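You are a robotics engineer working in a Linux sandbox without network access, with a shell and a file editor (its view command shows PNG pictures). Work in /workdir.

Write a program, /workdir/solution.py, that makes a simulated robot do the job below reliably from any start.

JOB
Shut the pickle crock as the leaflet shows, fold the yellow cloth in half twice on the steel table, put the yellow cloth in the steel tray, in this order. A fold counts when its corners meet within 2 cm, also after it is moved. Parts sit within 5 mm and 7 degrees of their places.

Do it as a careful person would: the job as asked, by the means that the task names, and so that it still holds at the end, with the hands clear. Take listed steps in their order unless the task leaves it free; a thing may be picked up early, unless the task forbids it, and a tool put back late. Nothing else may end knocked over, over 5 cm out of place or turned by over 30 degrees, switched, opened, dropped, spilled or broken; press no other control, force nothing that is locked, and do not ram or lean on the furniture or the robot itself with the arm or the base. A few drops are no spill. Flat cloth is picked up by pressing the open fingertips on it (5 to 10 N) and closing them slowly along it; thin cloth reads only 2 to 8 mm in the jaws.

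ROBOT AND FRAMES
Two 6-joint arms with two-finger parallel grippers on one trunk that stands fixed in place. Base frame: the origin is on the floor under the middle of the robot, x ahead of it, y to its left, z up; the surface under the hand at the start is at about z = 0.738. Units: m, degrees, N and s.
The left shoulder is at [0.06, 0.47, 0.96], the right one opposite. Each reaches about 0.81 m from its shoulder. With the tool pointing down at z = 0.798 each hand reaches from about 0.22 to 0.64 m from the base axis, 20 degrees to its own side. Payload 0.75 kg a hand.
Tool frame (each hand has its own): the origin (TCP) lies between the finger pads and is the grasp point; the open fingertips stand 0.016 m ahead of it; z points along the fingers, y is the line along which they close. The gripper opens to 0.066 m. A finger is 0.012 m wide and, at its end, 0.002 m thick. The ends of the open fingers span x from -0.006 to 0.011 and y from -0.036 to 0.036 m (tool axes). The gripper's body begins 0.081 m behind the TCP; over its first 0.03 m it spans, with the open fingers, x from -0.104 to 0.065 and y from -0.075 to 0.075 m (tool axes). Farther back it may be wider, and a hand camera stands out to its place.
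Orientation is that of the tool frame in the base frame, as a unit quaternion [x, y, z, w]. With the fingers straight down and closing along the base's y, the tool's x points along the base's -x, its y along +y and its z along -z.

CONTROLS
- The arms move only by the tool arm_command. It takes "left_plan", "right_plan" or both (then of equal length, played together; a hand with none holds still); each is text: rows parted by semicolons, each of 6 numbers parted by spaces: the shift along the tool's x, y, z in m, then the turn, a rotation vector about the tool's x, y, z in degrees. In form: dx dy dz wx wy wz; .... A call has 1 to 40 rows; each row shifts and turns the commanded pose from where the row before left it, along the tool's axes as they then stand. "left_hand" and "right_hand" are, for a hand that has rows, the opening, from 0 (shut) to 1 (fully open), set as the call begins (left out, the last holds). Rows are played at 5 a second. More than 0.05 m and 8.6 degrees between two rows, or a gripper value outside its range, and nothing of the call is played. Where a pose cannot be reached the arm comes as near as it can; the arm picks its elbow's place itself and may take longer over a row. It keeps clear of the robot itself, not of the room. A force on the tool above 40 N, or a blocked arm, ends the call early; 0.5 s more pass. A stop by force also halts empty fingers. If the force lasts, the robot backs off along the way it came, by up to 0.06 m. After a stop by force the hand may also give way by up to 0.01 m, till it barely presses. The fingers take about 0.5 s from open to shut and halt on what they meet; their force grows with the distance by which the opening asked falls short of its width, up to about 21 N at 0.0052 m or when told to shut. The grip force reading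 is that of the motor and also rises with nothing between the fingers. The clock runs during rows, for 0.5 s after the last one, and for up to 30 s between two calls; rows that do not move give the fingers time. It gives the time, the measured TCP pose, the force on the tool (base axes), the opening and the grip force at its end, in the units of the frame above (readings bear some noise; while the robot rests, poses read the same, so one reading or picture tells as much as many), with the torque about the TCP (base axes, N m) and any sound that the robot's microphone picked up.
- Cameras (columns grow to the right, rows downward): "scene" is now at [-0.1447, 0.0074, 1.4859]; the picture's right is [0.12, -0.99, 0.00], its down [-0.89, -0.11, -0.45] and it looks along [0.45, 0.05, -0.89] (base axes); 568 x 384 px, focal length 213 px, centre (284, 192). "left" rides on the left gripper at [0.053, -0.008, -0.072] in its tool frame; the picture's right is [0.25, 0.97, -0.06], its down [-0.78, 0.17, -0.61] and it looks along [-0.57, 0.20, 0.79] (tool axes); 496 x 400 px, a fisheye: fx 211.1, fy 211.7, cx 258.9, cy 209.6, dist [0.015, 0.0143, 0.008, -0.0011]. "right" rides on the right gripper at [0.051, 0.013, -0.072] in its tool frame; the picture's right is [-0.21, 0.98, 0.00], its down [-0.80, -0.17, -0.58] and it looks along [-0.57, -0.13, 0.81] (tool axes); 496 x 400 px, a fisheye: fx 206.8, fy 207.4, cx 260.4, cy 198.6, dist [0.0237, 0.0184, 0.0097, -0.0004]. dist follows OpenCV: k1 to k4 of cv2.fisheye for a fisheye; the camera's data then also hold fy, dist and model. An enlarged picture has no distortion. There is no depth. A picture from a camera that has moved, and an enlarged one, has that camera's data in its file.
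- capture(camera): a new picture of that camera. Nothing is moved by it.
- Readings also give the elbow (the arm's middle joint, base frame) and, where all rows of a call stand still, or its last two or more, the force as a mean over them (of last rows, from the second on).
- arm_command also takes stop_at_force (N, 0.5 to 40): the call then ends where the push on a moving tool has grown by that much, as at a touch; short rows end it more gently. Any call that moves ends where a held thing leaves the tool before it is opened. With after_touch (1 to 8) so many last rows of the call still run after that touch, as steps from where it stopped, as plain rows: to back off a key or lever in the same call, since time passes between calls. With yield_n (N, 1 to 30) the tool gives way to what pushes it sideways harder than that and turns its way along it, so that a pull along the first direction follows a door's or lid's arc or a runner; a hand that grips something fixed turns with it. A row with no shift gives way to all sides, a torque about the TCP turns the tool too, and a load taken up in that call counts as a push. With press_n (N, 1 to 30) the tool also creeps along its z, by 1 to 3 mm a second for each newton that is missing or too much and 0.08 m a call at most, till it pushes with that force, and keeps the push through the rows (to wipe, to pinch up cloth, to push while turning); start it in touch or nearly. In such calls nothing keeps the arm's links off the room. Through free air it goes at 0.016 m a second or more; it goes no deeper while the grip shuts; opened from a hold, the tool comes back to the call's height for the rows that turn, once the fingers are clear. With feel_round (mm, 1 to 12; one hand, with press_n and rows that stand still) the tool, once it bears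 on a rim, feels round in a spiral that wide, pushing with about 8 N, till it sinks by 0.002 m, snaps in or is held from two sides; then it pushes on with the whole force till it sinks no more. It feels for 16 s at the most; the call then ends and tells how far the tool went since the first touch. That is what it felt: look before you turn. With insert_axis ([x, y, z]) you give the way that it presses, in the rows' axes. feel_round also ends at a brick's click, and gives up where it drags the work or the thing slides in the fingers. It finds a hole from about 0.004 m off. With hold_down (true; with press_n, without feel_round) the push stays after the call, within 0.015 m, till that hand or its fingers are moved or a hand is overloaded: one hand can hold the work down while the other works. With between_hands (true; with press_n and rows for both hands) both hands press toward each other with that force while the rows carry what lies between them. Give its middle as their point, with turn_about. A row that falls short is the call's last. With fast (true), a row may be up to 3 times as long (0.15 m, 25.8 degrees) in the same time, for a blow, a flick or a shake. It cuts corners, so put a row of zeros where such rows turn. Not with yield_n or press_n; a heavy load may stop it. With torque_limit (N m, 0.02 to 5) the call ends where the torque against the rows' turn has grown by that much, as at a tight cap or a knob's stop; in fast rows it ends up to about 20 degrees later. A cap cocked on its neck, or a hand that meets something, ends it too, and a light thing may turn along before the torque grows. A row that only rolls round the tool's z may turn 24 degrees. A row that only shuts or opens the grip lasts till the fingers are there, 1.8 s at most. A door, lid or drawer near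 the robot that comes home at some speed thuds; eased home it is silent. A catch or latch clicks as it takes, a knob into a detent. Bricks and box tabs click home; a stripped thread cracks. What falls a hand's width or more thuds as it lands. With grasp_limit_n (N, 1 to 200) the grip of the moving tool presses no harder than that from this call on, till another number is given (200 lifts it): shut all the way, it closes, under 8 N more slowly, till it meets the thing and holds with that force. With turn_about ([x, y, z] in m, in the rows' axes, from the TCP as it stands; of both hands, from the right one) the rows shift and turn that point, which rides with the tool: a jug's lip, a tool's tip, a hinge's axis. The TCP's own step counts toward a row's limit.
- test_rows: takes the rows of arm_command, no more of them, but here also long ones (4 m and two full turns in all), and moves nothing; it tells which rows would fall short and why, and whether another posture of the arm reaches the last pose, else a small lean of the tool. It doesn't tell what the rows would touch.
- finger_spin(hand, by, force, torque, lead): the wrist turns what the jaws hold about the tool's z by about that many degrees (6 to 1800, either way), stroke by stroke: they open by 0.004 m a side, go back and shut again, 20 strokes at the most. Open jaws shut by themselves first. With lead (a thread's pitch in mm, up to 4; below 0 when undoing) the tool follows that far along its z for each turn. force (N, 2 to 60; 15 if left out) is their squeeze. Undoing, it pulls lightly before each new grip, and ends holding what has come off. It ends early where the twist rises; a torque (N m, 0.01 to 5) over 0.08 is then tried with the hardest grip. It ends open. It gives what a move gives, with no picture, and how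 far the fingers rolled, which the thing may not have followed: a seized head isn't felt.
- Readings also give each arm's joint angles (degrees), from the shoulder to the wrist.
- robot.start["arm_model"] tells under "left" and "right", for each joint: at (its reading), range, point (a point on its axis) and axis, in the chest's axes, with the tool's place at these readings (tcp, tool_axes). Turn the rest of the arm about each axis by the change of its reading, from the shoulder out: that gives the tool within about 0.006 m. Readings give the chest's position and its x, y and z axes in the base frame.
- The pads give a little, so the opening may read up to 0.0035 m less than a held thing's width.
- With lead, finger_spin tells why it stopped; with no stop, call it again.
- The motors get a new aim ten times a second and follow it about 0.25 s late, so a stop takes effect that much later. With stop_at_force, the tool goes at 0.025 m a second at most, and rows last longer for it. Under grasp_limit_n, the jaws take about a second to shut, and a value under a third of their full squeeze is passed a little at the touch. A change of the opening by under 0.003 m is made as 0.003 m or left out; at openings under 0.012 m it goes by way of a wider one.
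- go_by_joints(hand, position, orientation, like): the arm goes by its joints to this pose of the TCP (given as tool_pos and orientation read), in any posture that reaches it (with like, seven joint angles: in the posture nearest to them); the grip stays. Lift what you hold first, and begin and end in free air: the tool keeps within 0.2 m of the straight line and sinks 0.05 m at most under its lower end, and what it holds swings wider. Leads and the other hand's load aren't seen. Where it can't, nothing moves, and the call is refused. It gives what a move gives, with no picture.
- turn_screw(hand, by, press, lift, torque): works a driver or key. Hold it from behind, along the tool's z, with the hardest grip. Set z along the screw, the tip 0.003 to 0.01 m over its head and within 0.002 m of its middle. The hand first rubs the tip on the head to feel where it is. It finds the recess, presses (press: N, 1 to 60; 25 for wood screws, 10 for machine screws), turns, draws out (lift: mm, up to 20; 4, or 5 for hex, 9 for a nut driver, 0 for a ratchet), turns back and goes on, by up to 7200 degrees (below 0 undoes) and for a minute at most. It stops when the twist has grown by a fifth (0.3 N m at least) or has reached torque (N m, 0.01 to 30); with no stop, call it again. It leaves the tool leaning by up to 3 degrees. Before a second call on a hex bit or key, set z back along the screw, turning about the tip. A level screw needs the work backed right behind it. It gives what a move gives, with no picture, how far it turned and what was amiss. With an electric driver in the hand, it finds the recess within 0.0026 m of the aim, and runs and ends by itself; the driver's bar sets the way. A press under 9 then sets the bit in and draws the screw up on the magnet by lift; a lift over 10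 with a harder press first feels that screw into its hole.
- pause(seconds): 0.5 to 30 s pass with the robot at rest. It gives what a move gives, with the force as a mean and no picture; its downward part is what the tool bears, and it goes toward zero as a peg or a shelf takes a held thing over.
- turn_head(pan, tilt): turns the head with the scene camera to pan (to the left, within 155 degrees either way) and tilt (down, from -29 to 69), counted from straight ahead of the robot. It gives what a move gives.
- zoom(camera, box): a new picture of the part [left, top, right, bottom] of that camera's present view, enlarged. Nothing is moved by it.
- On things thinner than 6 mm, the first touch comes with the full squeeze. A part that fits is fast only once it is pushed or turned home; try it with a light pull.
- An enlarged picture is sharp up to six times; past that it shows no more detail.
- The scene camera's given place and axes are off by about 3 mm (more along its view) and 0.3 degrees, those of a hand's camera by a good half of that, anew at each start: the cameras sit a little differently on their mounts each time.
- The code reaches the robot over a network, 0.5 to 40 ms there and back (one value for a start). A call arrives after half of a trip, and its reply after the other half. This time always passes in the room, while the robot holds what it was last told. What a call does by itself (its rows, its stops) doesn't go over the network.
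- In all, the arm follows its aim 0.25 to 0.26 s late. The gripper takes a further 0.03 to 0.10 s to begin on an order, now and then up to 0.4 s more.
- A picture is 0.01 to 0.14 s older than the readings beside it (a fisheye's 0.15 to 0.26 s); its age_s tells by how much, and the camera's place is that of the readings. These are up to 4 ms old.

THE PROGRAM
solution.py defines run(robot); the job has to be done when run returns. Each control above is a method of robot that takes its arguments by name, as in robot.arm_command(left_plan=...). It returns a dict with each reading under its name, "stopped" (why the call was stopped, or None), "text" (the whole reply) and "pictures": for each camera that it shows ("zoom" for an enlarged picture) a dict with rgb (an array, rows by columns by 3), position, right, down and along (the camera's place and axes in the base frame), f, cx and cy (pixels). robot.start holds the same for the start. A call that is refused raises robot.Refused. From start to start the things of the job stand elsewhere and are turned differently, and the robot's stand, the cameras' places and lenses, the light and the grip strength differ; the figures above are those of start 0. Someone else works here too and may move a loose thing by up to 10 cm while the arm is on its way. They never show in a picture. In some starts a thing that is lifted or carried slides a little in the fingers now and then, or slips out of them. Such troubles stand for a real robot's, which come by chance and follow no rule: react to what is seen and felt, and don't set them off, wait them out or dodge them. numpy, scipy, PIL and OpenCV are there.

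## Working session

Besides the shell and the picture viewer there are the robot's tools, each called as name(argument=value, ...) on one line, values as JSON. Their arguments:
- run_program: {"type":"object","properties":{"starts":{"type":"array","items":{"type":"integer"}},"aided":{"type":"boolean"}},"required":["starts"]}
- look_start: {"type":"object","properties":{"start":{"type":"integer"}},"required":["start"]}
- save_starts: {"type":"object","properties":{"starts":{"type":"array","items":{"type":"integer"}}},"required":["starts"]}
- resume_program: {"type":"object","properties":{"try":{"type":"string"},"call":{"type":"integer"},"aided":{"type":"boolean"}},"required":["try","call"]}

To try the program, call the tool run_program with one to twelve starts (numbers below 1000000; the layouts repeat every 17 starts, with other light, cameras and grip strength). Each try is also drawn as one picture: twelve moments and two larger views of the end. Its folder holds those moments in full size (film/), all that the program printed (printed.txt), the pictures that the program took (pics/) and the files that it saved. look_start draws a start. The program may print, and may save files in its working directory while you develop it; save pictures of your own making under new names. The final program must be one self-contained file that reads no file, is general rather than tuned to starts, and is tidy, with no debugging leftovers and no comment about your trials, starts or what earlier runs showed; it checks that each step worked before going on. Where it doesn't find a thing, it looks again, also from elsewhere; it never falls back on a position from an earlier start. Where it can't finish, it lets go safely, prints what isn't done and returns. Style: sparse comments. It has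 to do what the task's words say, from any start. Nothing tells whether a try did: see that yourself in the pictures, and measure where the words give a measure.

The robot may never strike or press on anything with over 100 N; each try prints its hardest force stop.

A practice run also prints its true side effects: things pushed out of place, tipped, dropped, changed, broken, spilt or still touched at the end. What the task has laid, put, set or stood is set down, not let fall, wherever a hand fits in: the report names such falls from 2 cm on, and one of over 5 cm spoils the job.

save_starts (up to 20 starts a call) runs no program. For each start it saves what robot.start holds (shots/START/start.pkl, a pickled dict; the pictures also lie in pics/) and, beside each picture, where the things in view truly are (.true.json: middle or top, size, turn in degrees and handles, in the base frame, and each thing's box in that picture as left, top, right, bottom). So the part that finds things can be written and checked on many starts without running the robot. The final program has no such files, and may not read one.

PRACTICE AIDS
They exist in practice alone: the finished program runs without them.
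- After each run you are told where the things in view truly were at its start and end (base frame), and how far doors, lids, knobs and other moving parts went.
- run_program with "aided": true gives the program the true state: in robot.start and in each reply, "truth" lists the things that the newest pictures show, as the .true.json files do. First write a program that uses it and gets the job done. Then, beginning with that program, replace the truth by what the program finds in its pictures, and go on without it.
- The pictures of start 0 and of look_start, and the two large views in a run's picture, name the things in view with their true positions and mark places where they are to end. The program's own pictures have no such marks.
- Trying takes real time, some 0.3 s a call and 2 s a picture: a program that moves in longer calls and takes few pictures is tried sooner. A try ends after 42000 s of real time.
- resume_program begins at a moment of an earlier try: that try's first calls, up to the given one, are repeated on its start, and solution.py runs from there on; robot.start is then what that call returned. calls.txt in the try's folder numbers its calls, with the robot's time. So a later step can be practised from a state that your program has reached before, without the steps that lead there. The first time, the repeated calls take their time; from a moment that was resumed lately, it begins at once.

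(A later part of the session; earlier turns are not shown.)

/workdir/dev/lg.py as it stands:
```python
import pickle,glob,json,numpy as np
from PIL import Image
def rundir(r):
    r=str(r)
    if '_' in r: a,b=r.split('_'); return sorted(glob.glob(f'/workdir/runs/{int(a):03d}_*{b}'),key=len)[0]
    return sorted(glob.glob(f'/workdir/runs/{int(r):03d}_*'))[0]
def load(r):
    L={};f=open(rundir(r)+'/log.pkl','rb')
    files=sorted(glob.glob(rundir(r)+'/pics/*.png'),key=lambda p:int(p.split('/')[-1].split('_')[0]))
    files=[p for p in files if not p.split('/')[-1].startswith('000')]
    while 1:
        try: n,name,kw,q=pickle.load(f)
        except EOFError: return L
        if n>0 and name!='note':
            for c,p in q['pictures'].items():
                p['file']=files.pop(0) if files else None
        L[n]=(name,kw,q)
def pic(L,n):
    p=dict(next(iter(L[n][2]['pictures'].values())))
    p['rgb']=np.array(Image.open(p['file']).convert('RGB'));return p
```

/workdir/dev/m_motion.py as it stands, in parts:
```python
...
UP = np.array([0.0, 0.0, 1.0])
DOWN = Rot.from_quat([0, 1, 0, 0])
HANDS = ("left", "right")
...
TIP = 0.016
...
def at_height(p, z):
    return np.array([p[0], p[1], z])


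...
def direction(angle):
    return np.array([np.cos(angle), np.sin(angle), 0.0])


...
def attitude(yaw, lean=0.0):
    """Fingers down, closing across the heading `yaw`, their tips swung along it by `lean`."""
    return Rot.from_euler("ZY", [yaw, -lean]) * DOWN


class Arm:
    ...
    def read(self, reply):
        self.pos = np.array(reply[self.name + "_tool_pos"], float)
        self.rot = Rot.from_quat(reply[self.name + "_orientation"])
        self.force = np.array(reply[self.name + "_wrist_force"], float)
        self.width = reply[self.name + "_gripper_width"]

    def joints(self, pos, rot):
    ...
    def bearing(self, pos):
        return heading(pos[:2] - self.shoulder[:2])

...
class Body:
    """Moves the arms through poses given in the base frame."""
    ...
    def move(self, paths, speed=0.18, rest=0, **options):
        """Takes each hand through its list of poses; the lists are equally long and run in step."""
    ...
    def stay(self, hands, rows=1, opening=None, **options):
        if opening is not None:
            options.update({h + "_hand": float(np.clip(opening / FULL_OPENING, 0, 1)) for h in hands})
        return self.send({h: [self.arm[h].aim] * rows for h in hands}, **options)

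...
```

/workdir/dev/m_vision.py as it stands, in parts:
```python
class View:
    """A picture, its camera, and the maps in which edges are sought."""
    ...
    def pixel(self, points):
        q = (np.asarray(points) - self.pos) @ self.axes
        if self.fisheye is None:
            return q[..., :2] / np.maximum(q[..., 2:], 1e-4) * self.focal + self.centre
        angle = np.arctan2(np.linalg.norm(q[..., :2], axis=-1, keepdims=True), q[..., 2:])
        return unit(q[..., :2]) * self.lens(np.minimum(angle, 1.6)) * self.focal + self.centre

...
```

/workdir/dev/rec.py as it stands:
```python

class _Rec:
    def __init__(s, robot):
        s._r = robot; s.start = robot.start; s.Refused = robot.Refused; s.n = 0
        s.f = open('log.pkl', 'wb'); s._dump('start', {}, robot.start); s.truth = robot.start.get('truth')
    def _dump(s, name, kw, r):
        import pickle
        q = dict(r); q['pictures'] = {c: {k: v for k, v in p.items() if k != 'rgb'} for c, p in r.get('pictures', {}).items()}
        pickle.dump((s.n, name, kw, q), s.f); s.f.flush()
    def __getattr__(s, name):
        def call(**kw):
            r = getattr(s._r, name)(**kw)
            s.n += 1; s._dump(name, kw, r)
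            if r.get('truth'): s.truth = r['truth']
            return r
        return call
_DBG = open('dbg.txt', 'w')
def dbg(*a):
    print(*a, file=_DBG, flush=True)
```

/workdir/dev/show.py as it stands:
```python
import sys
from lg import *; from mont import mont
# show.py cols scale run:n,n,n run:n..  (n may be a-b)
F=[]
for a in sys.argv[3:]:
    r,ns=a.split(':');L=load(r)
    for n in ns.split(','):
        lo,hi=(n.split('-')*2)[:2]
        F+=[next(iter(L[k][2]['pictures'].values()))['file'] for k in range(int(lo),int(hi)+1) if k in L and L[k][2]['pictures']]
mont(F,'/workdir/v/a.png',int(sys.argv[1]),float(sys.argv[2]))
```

```bash
cd /workdir; cat runs/012_*/dbg.txt
```

```text
l [ 2.3 -0.6  4.9] [-0.5 -0.9 -2.5] [-0.6 -0.0 -1.3] [ 1.0  0.4  2.1] d[ 0.8  0.3  3.5] d[ 0.4  0.3  3.7] d[ 0.9  0.3  3.0]
r [ 0.2 -0.5  1.7] [ 0.5  0.9  0.4] [ 0.0  0.0 -1.5] [-0.1  0.2 -0.5] d[ 0.3  0.2  1.4] d[-0.5  0.1  2.0] d[ 0.4  0.1  0.7]
  w [ 0.5  1.2]>[ 0.2  0.8] [-2.0  1.4]>[-3.4  2.2] [-0.8  0.9]>[ 0.0  0.0] [ 0.4  0.0]>[ 0.0  0.0] [-1.1 -0.2]>[ 0.1  0.0]
  w [ 0.5  1.2]>[ 0.2  0.8] [-2.0  1.4]>[-0.7  1.1] [-0.8  0.9]>[-1.9  1.4] [ 0.4  0.0]>[-0.1  0.0] [-1.1 -0.2]>[ 0.0  0.0]
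l [ -7.0   0.4 -20.1] [ -5.0   4.3 -25.4] [ -3.8   6.2 -25.8] [ -2.7   8.4 -28.9] d[ -3.8   8.5 -30.3] d[ -3.7   8.5 -27.9] d[ -4.1   8.3 -27.5]
r [ -6.0   1.5 -20.6] [ -4.9   5.9 -25.9] [ -4.8   7.2 -26.3] [ -1.4   7.3 -24.9] d[ -1.9   7.3 -23.5] d[ -2.1   7.4 -23.8] d[ -2.4   7.7 -22.6]
  w [ 0.9  0.1]>[ 0.0  0.0] [-1.2 -0.4]>[ 0.0  0.0] [-0.4  1.9]>[-0.7  0.5] [-4.1 -2.8]>[-5.5 -0.4] [-0.6  0.3]>[ 0.0  0.0]
  w [ 0.9  0.1]>[ 0.0  0.0] [-1.2 -0.4]>[-0.4 -0.4] [-0.4  1.9]>[-0.2  0.0] [-4.1 -2.8]>[-5.9 -1.6] [-0.6  0.3]>[ 0.0  0.0]
l [-22.8   8.8 -82.0] [-2.6 -0.4 -0.1] [-0.0  0.8 -0.3] [ 1.0 -0.6 -0.2] d[ 1.1  0.0  0.1] d[ 0.7 -0.5  0.3] d[ 1.6 -0.3  0.1]
r [ -2.5  27.4 -78.5] [-1.8 -1.1  0.4] [ 0.2  0.2  0.4] [ 0.5 -0.5 -0.4] d[ 0.3 -0.6 -0.3] d[ 0.8 -0.2  0.3] d[ 1.1 -0.1 -0.5]
  w [ 3.2 -1.7]>[ 2.4 -1.4] [ 3.1  1.0]>[ 3.4  2.0] [-0.8 -2.5]>[-1.3 -3.5] [ 0.2 -1.8]>[ 0.6 -1.3] [-0.1 -1.4]>[ 0.4 -1.1]
  w [ 3.2 -1.7]>[ 2.5 -1.2] [ 3.1  1.0]>[ 2.0  0.9] [-0.8 -2.5]>[ 0.4 -2.4] [ 0.2 -1.8]>[ 0.0 -0.8] [-0.1 -1.4]>[-0.3 -3.2]
l [-14.8  20.0 -82.4] [-1.6 -0.2 -0.8] [-0.6  0.2  0.1] [-0.1  0.1 -0.1] d[ 0.1 -0.1  0.0] d[ 0.8 -0.2 -0.4] d[ 1.6 -0.2  0.2]
r [-15.9  21.4 -80.9] [-1.6 -0.8  0.2] [-0.2 -1.1 -0.5] [-0.3  0.5  0.1] d[-0.1  0.3  0.3] d[ 0.5  0.5 -0.7] d[ 0.5  0.3  0.6]
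  w [ 0.1  0.1]>[ 0.0  0.0] [ 0.9  1.3]>[ 0.1  0.8] [-1.2  1.1]>[-0.6  1.8] [ 1.3 -1.6]>[ 0.1 -0.6] [-0.0 -1.9]>[ 0.3 -1.9]
  w [ 0.1  0.1]>[ 0.0  0.0] [ 0.9  1.3]>[ 1.4  1.4] [-1.2  1.1]>[-2.6  0.8] [ 1.3 -1.6]>[-0.1 -0.8] [-0.0 -1.9]>[ 0.4 -1.6]
l [ 2.2 -1.5  6.1] [ 0.1 -0.2 -3.5] [ 0.7  0.1 -0.1] [-1.6  0.8 -4.4] d[-1.0  0.9  2.2] d[-1.1  0.9  1.8] d[ 0.2  1.1  1.5]
r [ 0.8 -0.2  3.7] [-0.1 -0.3 -1.5] [-1.0  0.8 -1.5] [ 1.3 -0.2  1.7] d[ 1.9 -0.5  2.2] d[ 1.6 -0.2  3.3] d[ 2.4  0.4  2.1]
  w [ 0.5  1.2]>[ 0.0  0.6] [-2.0  1.4]>[-3.4  2.4] [-0.8  0.9]>[ 0.8  0.3] [ 0.4  0.0]>[ 0.0  0.0] [-1.1 -0.2]>[-1.1 -0.4]
  w [ 0.5  1.2]>[ 0.4  1.0] [-2.0  1.4]>[-2.2  1.1] [-0.8  0.9]>[-1.4  0.7] [ 0.4  0.0]>[-0.1 -0.1] [-1.1 -0.2]>[-1.6 -0.5]
l [ -7.6  -0.2 -18.1] [ -5.4   4.3 -25.0] [ -1.9   4.8 -26.1] [ -2.0   8.1 -31.0] d[ -2.7   8.3 -29.8] d[ -3.1   8.3 -30.0] d[ -1.8   8.2 -25.3]
r [ -8.0  -0.2 -21.7] [ -5.0   3.9 -25.1] [ -3.8   7.4 -30.6] [ -3.3   8.0 -32.7] d[ -5.5   8.6 -32.3] d[ -5.1   9.3 -32.7] d[ -4.7   9.9 -30.3]
  w [ 0.9  0.1]>[-0.3  0.6] [-1.2 -0.4]>[-1.1 -0.1] [-0.4  1.9]>[-0.7  2.5] [-4.1 -2.8]>[-5.1 -2.7] [-0.6  0.3]>[ 0.5 -0.3]
  w [ 0.9  0.1]>[-1.0 -0.4] [-1.2 -0.4]>[ 0.8  0.2] [-0.4  1.9]>[-1.6  1.1] [-4.1 -2.8]>[-3.6 -1.8] [-0.6  0.3]>[-0.7 -0.1]
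l [-20.8   9.0 -83.7] [-1.4 -0.3  1.2] [-1.5 -1.1  0.5] [ 0.1  0.5 -0.1] d[ 0.3  0.4 -0.1] d[ 1.1  0.4 -0.6] d[ 1.3  0.5 -0.1]
r [ -4.7  28.2 -87.0] [-1.7  0.8 -1.6] [ 0.8 -0.2  1.4] [-0.8 -0.2 -1.2] d[-0.1 -0.4 -0.2] d[-0.3 -0.4 -0.5] d[-0.9 -0.1 -0.5]
  w [ 3.2 -1.7]>[ 2.8 -1.2] [ 3.1  1.0]>[ 2.7  1.9] [-0.8 -2.5]>[-0.2 -1.8] [ 0.2 -1.8]>[ 0.5 -1.5] [-0.1 -1.4]>[-0.5 -0.7]
  w [ 3.2 -1.7]>[ 2.8 -2.0] [ 3.1  1.0]>[ 1.3 -0.2] [-0.8 -2.5]>[ 1.0  0.2] [ 0.2 -1.8]>[-0.2 -3.3] [-0.1 -1.4]>[-0.2 -1.2]
l [-15.2  18.8 -79.5] [-0.4  2.0 -1.3] [-0.0 -1.4 -0.4] [ 0.4 -1.0 -0.3] d[ 1.8 -0.8  0.8] d[ 1.7 -0.8  0.7] d[ 1.5 -0.6 -1.2]
r [-19.3  22.0 -91.8] [-1.2 -1.4 -0.4] [-0.8  0.5  0.4] [-0.4  0.7  0.4] d[-0.3  0.7  0.8] d[-0.4  0.6  0.6] d[ 0.8  0.4  0.8]
  w [ 0.1  0.1]>[ 0.0  0.0] [ 0.9  1.3]>[ 0.7  0.3] [-1.2  1.1]>[-0.2  2.1] [ 1.3 -1.6]>[-0.1 -0.9] [-0.0 -1.9]>[-0.5 -2.5]
  w [ 0.1  0.1]>[ 0.0  0.0] [ 0.9  1.3]>[ 1.5  1.4] [-1.2  1.1]>[-2.7  0.6] [ 1.3 -1.6]>[ 0.5 -2.2] [-0.0 -1.9]>[ 0.0 -0.3]
```

```bash
cd /workdir/dev; cat > t8.py <<'E'

np.set_printoptions(precision=2,suppress=True,linewidth=200)
def run(robot):
    robot=_Rec(robot);b=Body(robot);l,r=b.arm['left'],b.arm['right']
    T={t['name']:t for t in robot.truth[::-1]};z=T['steel table']['top'][2]
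    def zoom(h,P,w):
        V=View(robot.capture(camera=h)['pictures'][h]);u=V.pixel(P);k=V.focal[0]*w/np.linalg.norm(P-V.pos)
        robot.zoom(camera=h,box=[int(u[0]-k),int(u[1]-k),int(u[0]+k),int(u[1]+k)]);dbg(robot.n,h,P,l.pos,l.width)
    def side(P,d,yaw=1.2,lean=1.0):
        R=attitude(yaw,lean);b.move({'right':[(P-d*direction(yaw)-R.apply([.051,.013,-.072]),R)]},rest=2)
    b.move({'right':[(np.array([.3,-.3,1.05]),DOWN)]})
    S=np.array([.40,.08,.95])
    for name,h,dz in(('crock lid',.041,.003),('wooden disc',.041,0),('stone ring',.017,.005)):
        c=np.array(T[name]['centre'])+[0,0,h/2+dz];R=attitude(l.bearing(c))
        b.move({'left':[(c+.15*UP,R),(c+.03*UP,R)]},left_hand=1,rest=1)
        e=c+.03*UP-l.pos;b.move({'left':[(c+e,R)]},speed=.05)
        b.stay(['left'],6,opening=0,grasp_limit_n=60)
        b.move({'left':[(c+.15*UP,R),(S,attitude(1.2-np.pi*.75))]})
        side(S-(h/2+dz)*UP,.2);zoom('right',S-(h/2+dz)*UP,.06);zoom('left',l.pos-.02*UP,.065)
        b.move({'left':[(c+.15*UP,R),(c+e+.02*UP,R)]});b.move({'left':[(c+e,R)]},speed=.05)
        b.stay(['left'],3,opening=.066);b.move({'left':[(c+.15*UP,R)]})
    c=np.array(T['pickle crock']['centre']);b.move({'right':[(np.array([.3,-.3,1.05]),DOWN)]})
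    for yaw,lean,d,h in((.4,.5,.19,.035),(.0,0,0,.19),(0,0,.06,.17)):
        R=attitude(yaw,lean);p=c+h*UP-d*direction(yaw)-R.apply([.051,-.008,-.072])+[0,0,.02*(lean>0)]
        b.move({'left':[(at_height(p,.95),R),(p,R)]},rest=2);zoom('left',c+.02*UP,.075)
    b.move({'left':[(at_height(p,1),R)]})
    for P in([.33,.12],[.45,.12],[.53,.15]):
        G={h:(np.array([P[0],P[1]*b.arm[h].side,z+TIP+.012]),attitude(-.3*b.arm[h].side)) for h in HANDS}
        b.move({h:[(p+.04*UP,R),(p,R)] for h,(p,R) in G.items()},rest=1,left_hand=.6,right_hand=.6)
        for i in range(9):
            b.move({h:[(p-.005*i*UP,R)] for h,(p,R) in G.items()},rest=3,speed=.02)
            for h in HANDS:
                a=b.arm[h];dbg(h[0],i,(a.pos-G[h][0])*1000,np.degrees(a.joints(*a.aim)-a.joints(a.pos,a.rot)),b.reply.get(h+'_mean force'),b.reply[h+'_ft_torque'])
        b.move({h:[(p+.04*UP,R)] for h,(p,R) in G.items()})
E
cat m_motion.py m_vision.py rec.py t8.py > ../solution.py
```

```text
(no output)
```

run_program(starts=[0], aided=true)

```text
start 0: the program crashed; ended at 64 s after 47 calls; force stops 0; side effects: none; picture: runs/013_start0/film.png
truly, at the start (base frame, m): wooden disc middle [0.398, 0.345, 0.767], turned -89.0 degrees; stone ring middle [0.528, 0.217, 0.755], turned -78.0 degrees; stone ring middle [0.599, 0.233, 0.752], turned -84.0 degrees; crock lid middle [0.32, 0.242, 0.767], turned -89.0 degrees; yellow cloth middle [0.428, -0.04, 0.739], its own corners [[0.29, 0.163, 0.739], [0.27, -0.233, 0.743], [0.568, -0.244, 0.739], [0.584, 0.153, 0.739]], 100% lying open; steel table top [0.585, -0.041, 0.738], turned -89.0 degrees; cloth tray top [0.464, -0.397, 0.742], turned -103.0 degrees; crock work board middle [0.423, 0.291,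 0.742], turned -89.0 degrees; pickle crock middle [0.525, 0.335, 0.796], turned -89.0 degrees
truly, at the end (base frame, m): wooden disc middle [0.397, 0.344, 0.767], turned -89.0 degrees; stone ring middle [0.527, 0.215, 0.755], turned -78.0 degrees; stone ring middle [0.599, 0.233, 0.752], turned -84.0 degrees; crock lid middle [0.32, 0.241, 0.767], turned -87.0 degrees; yellow cloth middle [0.428, -0.04, 0.739], its own corners [[0.29, 0.163, 0.739], [0.27, -0.233, 0.743], [0.568, -0.244, 0.739], [0.584, 0.153, 0.739]], 100% lying open; steel table top [0.585, -0.041, 0.738], turned -89.0 degrees; cloth tray top [0.464, -0.397, 0.742], turned -103.0 degrees; pickle crock middle [0.525, 0.335, 0.796], turned -89.0 degrees; crock work board middle [0.423, 0.291, 0.742], turned -89.0 degrees; steel tray middle [0.464, -0.397, 0.749], turned -103.0 degrees; pickle crock leaflet middle [0.78, -0.05, 0.871], turned -95.0 degrees
Traceback (most recent call last):
  File "solution.py", line 367, in run
    b.move({'left':[(at_height(p,.95),R),(p,R)]},rest=2);zoom('left',c+.02*UP,.075)
                                                         ~~~~^^^^^^^^^^^^^^^^^^^^^^
  File "solution.py", line 350, in zoom
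    robot.zoom(camera=h,box=[int(u[0]-k),int(u[1]-k),int(u[0]+k),int(u[1]+k)]);dbg(robot.n,h,P,l.pos,l.width)
    ~~~~~~~~~~^^^^^^^^^^^^^^^^^^^^^^^^^^^^^^^^^^^^^^^^^^^^^^^^^^^^^^^^^^^^^^^^
  File "solution.py", line 335, in call
    r = getattr(s._r, name)(**kw)
Refused: -18 is not a number from 0 to 400
```

```bash
cd /workdir; head -9 runs/013_*/dbg.txt; grep '^l' runs/013_*/dbg.txt; cd dev; python show.py 3 1 13:$(head -9 ../runs/013_*/dbg.txt | cut -d' ' -f1 | paste -sd,)
```

```text
8 right [0.4  0.08 0.93] [0.4  0.08 0.95] 0.0246
10 left [0.4  0.08 0.93] [0.4  0.08 0.95] 0.0246
21 right [0.4  0.08 0.93] [0.4  0.08 0.95] 0.0146
23 left [0.4  0.08 0.93] [0.4  0.08 0.95] 0.0146
34 right [0.4  0.08 0.94] [0.4  0.08 0.94] 0.0464
36 left [0.4  0.08 0.92] [0.4  0.08 0.94] 0.0464
44 left [0.53 0.34 0.82] [0.42 0.3  0.82] 0.0656
```

View /workdir/v/a.png

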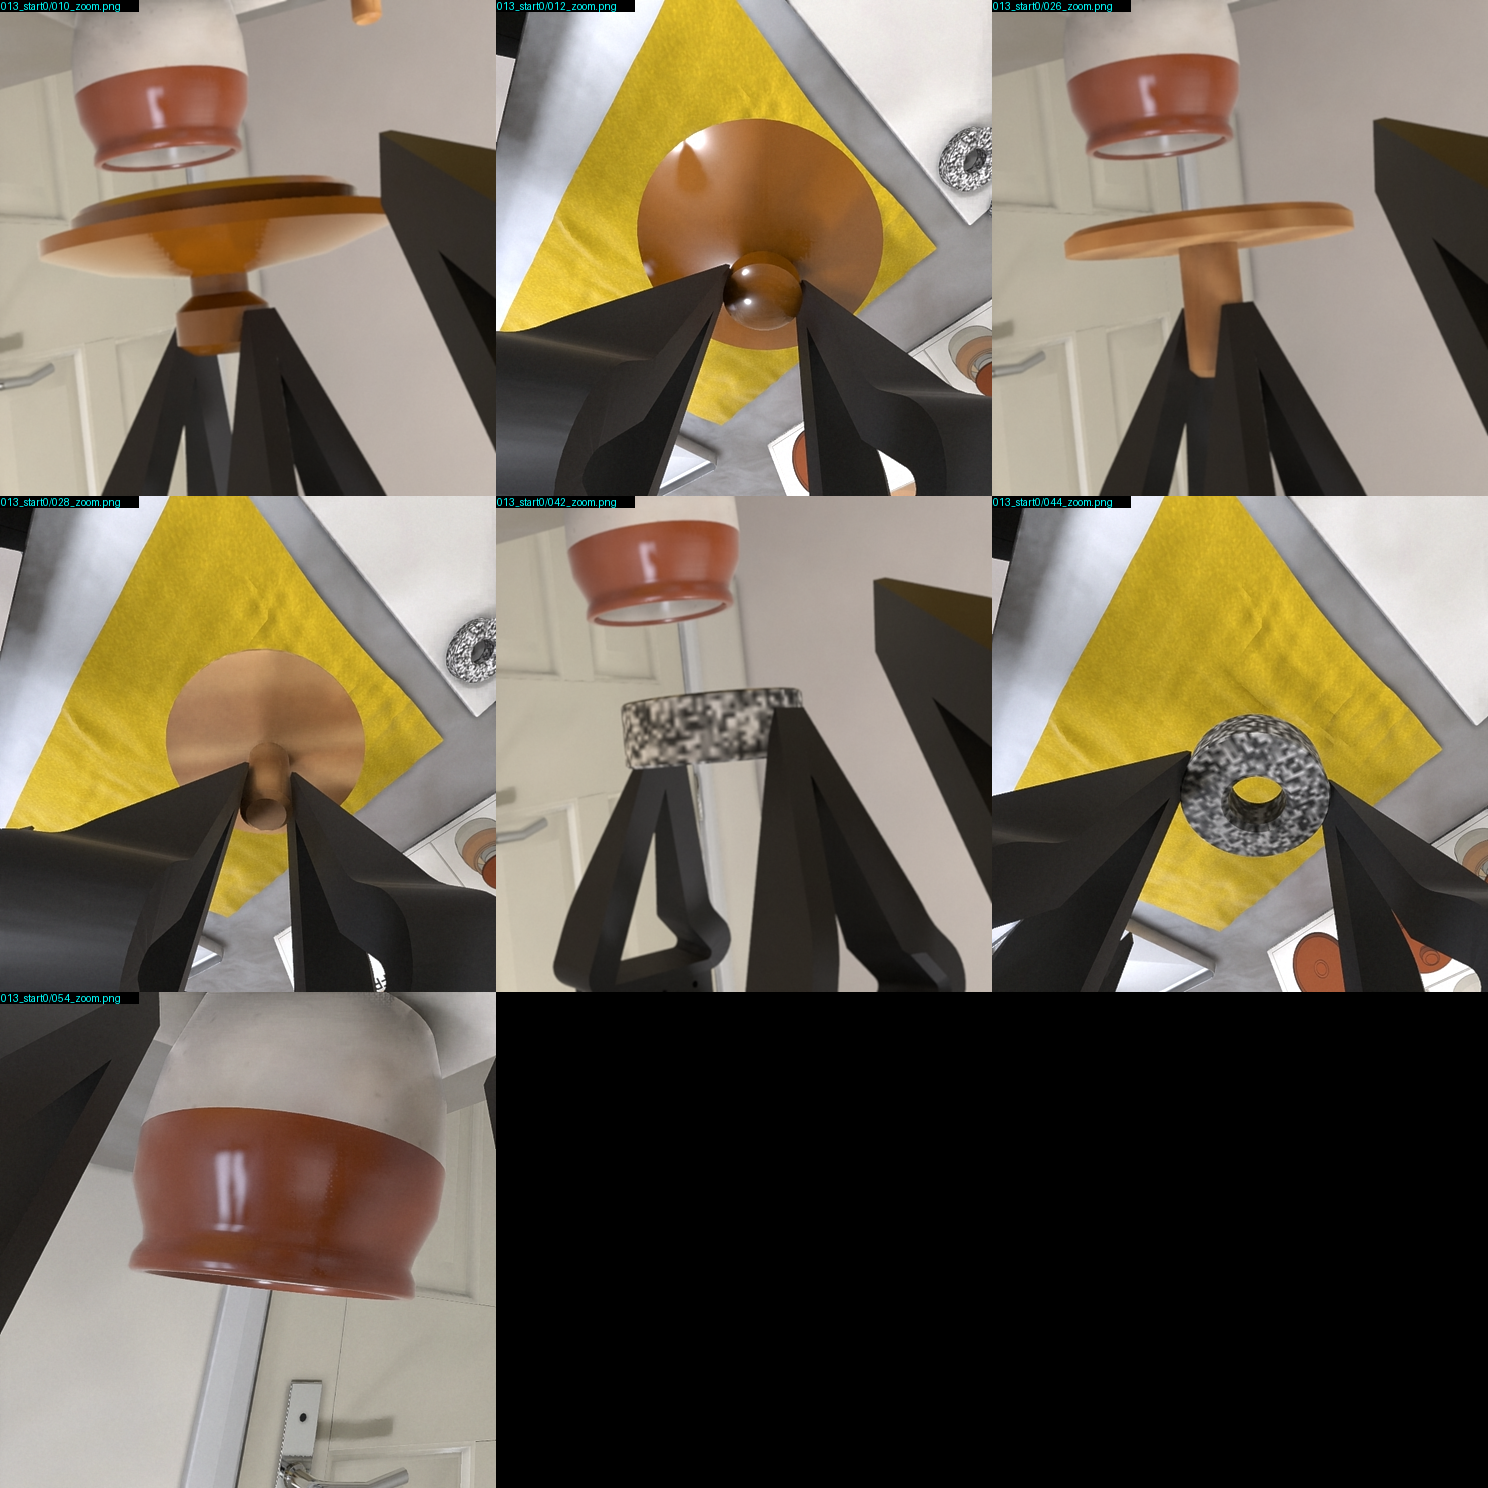

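```bash
cd /workdir/dev; python - <<'E'
s=open('t8.py').read()
s=s.replace("u=V.pixel(P);k=V.focal[0]*w/np.linalg.norm(P-V.pos)","k=V.focal[0]*w/np.linalg.norm(P-V.pos);u=np.clip(V.pixel(P),k,V.size-k)")
s=s.replace("('stone ring',.017,.005)):","('stone ring',.017,.005))[:0]:").replace("((.4,.5,.19,.035),(.0,0,0,.19),(0,0,.06,.17))","((0,0,.02,.19),(0,0,.08,.17))")
open('t8.py','w').write(s)
E
cat m_motion.py m_vision.py rec.py t8.py > ../solution.py
```

```text
(no output)
```

run_program(starts=[0,3], aided=true)

```text
start 0: the program ran to its end; ended at 59 s after 42 calls; force stops 0; side effects: none; picture: runs/014_start0/film.png
truly, at the start (base frame, m): wooden disc middle [0.398, 0.345, 0.767], turned -89.0 degrees; stone ring middle [0.528, 0.217, 0.755], turned -78.0 degrees; stone ring middle [0.599, 0.233, 0.752], turned -84.0 degrees; crock lid middle [0.32, 0.242, 0.767], turned -89.0 degrees; yellow cloth middle [0.428, -0.04, 0.739], its own corners [[0.29, 0.163, 0.739], [0.27, -0.233, 0.743], [0.568, -0.244, 0.739], [0.584, 0.153, 0.739]], 100% lying open; steel table top [0.585, -0.041, 0.738], turned -89.0 degrees; cloth tray top [0.464, -0.397, 0.742], turned -103.0 degrees; crock work board middle [0.423, 0.291, 0.742], turned -89.0 degrees; pickle crock middle [0.525, 0.335, 0.796], turned -89.0 degrees
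truly, at the end (base frame, m): wooden disc middle [0.398, 0.345, 0.767], turned -89.0 degrees; stone ring middle [0.528, 0.217, 0.755], turned -78.0 degrees; stone ring middle [0.599, 0.233, 0.752], turned -84.0 degrees; crock lid middle [0.32, 0.242, 0.767], turned -89.0 degrees; yellow cloth middle [0.439, -0.035, 0.739], its own corners [[0.302, 0.167, 0.739], [0.283, -0.229, 0.744], [0.578, -0.24, 0.739], [0.594, 0.158, 0.739]], 100% lying open; steel table top [0.585, -0.041, 0.738], turned -89.0 degrees; cloth tray top [0.464, -0.397, 0.742], turned -103.0 degrees; crock work board middle [0.423, 0.291, 0.742], turned -89.0 degrees; pickle crock middle [0.525, 0.335, 0.796], turned -89.0 degrees; steel tray middle [0.464, -0.397, 0.749], turned -103.0 degrees; pickle crock leaflet middle [0.78, -0.05, 0.871], turned -95.0 degrees

start 3: the program ran to its end; ended at 60 s after 42 calls; force stops 1, the hardest at 40 N; side effects: none; picture: runs/014_start3/film.png
truly, at the start (base frame, m): wooden disc middle [0.399, 0.475, 0.763], turned 176.0 degrees; stone ring middle [0.506, 0.306, 0.751], turned -91.0 degrees; stone ring middle [0.57, 0.29, 0.751], turned -165.0 degrees; crock lid middle [0.355, 0.323, 0.763], turned -85.0 degrees; yellow cloth middle [0.515, 0.042, 0.735], its own corners [[0.351, 0.224, 0.735], [0.387, -0.171, 0.739], [0.683, -0.141, 0.735], [0.644, 0.254, 0.736]], 100% lying open; steel table top [0.637, 0.058, 0.735], turned -85.0 degrees; cloth tray top [0.548, -0.275, 0.739], turned -81.0 degrees; crock work board middle [0.454, 0.379, 0.739], turned -85.0 degrees; pickle crock middle [0.553, 0.429, 0.792], turned -85.0 degrees; steel tray middle [0.548, -0.275, 0.746], turned -81.0 degrees
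truly, at the end (base frame, m): wooden disc middle [0.399, 0.475, 0.763], turned 176.0 degrees; stone ring middle [0.506, 0.306, 0.751], turned -91.0 degrees; stone ring middle [0.57, 0.29, 0.751], turned -165.0 degrees; crock lid middle [0.355, 0.323, 0.763], turned -85.0 degrees; yellow cloth middle [0.515, 0.041, 0.735], its own corners [[0.352, 0.223, 0.735], [0.386, -0.171, 0.739], [0.68, -0.143, 0.735], [0.644, 0.254, 0.736]], 100% lying open; steel table top [0.637, 0.058, 0.735], turned -85.0 degrees; cloth tray top [0.548, -0.278, 0.739], turned -81.0 degrees; steel tray middle [0.548, -0.278, 0.746], turned -81.0 degrees; crock work board middle [0.454, 0.379, 0.739], turned -85.0 degrees; pickle crock middle [0.553, 0.429, 0.792], turned -85.0 degrees; pickle crock leaflet middle [0.848, 0.08, 0.867], turned -78.0 degrees
```

```bash
cd /workdir; head -2 runs/014_start0/dbg.txt; grep '^l' runs/014_start0/dbg.txt; grep '^r [048]' runs/014_start3/dbg.txt
```

```text
5 left [0.53 0.34 0.82] [0.56 0.34 0.92] 0.0659
8 left [0.53 0.34 0.82] [0.5  0.34 0.9 ] 0.0659
l 0 [2.3 0.4 3.6] [-0.05  0.39  0.15 -0.65 -0.37  0.45] [-1.12, 1.95, 1.42] [0.07, 0.05, -0.05]
l 1 [ 2.1  0.6 -2.4] [-0.04  0.31  0.06 -0.66 -0.2   0.46] [-1.31, 1.57, 1.44] [0.03, 0.08, -0.06]
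l 2 [ 2.2  0.5 -6.7] [-0.05  0.38  0.09 -0.67 -0.3   0.47] [-1.01, 2.09, 1.63] [0.05, 0.08, -0.02]
l 3 [ 2.6 -0.1 -9.7] [-0.08  0.67  0.04 -0.56 -0.29  0.36] [-2.17, 3.14, 5.8] [-0.04, 0.08, -0.06]
l 4 [  4.6  -2.6 -10.1] [-0.09  1.07  0.42 -0.54 -0.6   0.23] [-2.47, 4.24, 11.9] [-0.12, 0.23, -0.08]
l 5 [  6.6  -5.1 -10.4] [-0.07  1.54  0.71 -0.64 -0.78  0.32] [-3.27, 4.34, 18.34] [-0.15, 0.34, -0.13]
l 6 [  8.5  -7.3 -10.2] [-0.1   2.15  0.82 -0.62 -0.85  0.29] [-3.77, 5.29, 22.74] [-0.06, 0.39, -0.09]
l 7 [ 10.3  -9.7 -10.3] [-0.1   2.71  0.95 -0.61 -0.89  0.26] [-4.39, 5.74, 27.98] [0.29, 0.37, -0.02]
l 8 [ 12.  -12.  -10.3] [-0.02  3.3   1.01 -0.83 -0.9   0.38] [-4.82, 5.86, 32.68] [0.72, 0.24, 0.02]
l 0 [0.8 1.9 1.6] [-0.1   0.17  0.   -0.33 -0.37  0.23] [-4.56, 3.84, 1.41] [0.03, 0.0, 0.01]
l 1 [ 0.8  1.6 -3.1] [-0.08  0.17  0.07 -0.33 -0.43  0.25] [-4.41, 3.58, 1.38] [0.05, -0.03, 0.0]
l 2 [ 1.3  1.4 -7.5] [-0.08  0.21  0.13 -0.41 -0.43  0.3 ] [-2.63, 3.03, 1.42] [0.09, 0.03, 0.03]
l 3 [ 1.7  0.5 -9.6] [-0.06  0.57  0.03 -0.33 -0.38  0.28] [-4.32, 3.98, 4.84] [0.0, 0.07, 0.04]
l 4 [ 4.4 -1.8 -9.7] [-0.08  0.84  0.58 -0.29 -0.62  0.24] [-4.28, 3.64, 9.44] [-0.07, 0.15, -0.06]
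l 5 [ 6.5 -3.3 -9.9] [-0.12  1.28  0.74 -0.25 -0.65  0.17] [-4.63, 4.28, 13.38] [-0.13, 0.24, -0.01]
l 6 [  8.7  -5.7 -10. ] [-0.08  1.68  1.01 -0.28 -0.65  0.24] [-4.55, 4.21, 17.87] [-0.17, 0.31, -0.01]
l 7 [10.1 -7.2 -9.9] [-0.1   2.2   1.06 -0.17 -0.75  0.16] [-4.55, 4.53, 20.38] [-0.16, 0.31, -0.06]
l 8 [ 12.1  -8.6 -10.1] [-0.13  2.58  1.33 -0.17 -0.99  0.24] [-5.27, 4.88, 23.68] [-0.14, 0.34, -0.04]
l 0 [0.  0.1 0.9] [-0.02 -0.24  0.67  0.05 -0.78  0.24] [-6.37, 4.24, 1.3] [0.04, 0.06, 0.03]
l 1 [ 1.  -0.3 -2.4] [-0.03 -0.01  0.55  0.   -0.54  0.25] [-4.01, 2.58, 1.61] [0.05, 0.06, 0.04]
l 2 [ 0.9 -0.6 -7. ] [-0.    0.01  0.59  0.   -0.6   0.28] [-4.55, 2.97, 1.42] [0.03, 0.09, 0.02]
l 3 [ 1.7 -1.  -9.2] [ 0.02  0.26  0.65 -0.11 -0.71  0.34] [-5.84, 4.22, 4.59] [0.02, 0.1, 0.03]
l 4 [ 3.9 -2.5 -9.3] [-0.02  0.59  0.99  0.01 -0.81  0.15] [-5.35, 4.2, 8.01] [-0.05, 0.14, 0.04]
l 5 [ 6.2 -4.  -9.6] [-0.02  0.83  1.45  0.02 -1.    0.13] [-6.04, 3.8, 12.14] [-0.09, 0.19, 0.01]
l 6 [ 8.3 -5.1 -9.7] [-0.07  1.36  1.37  0.09 -0.78  0.06] [-3.49, 2.33, 14.55] [-0.15, 0.29, -0.04]
l 7 [10.2 -7.1 -9.7] [-0.02  1.66  1.77  0.09 -0.97  0.12] [-5.53, 3.99, 19.04] [-0.16, 0.31, -0.02]
l 8 [11.9 -8.4 -9.7] [ 0.01  1.98  2.13  0.04 -1.29  0.16] [-5.46, 3.97, 21.21] [-0.19, 0.41, -0.03]
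r 0 [-1.1 -1.9  4.6] [ 0.15  0.92 -0.66 -0.34 -0.19 -0.02] [-2.45, -3.54, 1.48] [-0.04, 0.06, -0.04]
r 4 [ -0.2  -0.8 -12.6] [ 0.15  1.12 -0.34 -0.35 -0.7   0.12] [-5.98, -7.86, 9.86] [0.19, 0.05, 0.02]
r 8 [  0.   -0.5 -12.7] [ 0.15  3.81 -0.58 -0.35 -3.15  0.46] [-5.53, -6.89, 15.92] [0.08, 0.26, 0.1]
r 0 [-2.5 -3.5 19.7] [ 0.25  2.75 -1.18 -0.43 -1.74  0.29] [-3.33, -2.95, 1.4] [-0.05, 0.02, -0.03]
r 4 [-1.4 -2.4 -1.9] [ 0.26  2.35 -0.76 -0.51 -1.85  0.36] [-3.32, -3.28, 1.26] [-0.04, 0.01, 0.04]
r 8 [  2.7   1.  -11.1] [ 0.3   3.36 -0.42 -0.57 -2.21  0.43] [-3.38, -3.14, 10.76] [-0.25, 0.08, -0.02]
r 0 [ 0.5  1.9 20.9] [ 0.09  1.6   1.01 -0.65 -2.57  0.  ] [-1.6, -0.82, 1.37] [-0.08, 0.05, -0.04]
r 4 [1.2 2.4 9.5] [ 0.09  2.89  0.16 -0.66 -2.5   0.14] [-4.99, -2.77, 10.67] [-0.35, 0.1, -0.08]
r 8 [-0.1  9.7 -9.5] [-0.52  3.02  0.09 -0.89 -1.94 -0.  ] [-0.26, 2.65, 7.38] [-0.3, 0.08, -0.07]
```

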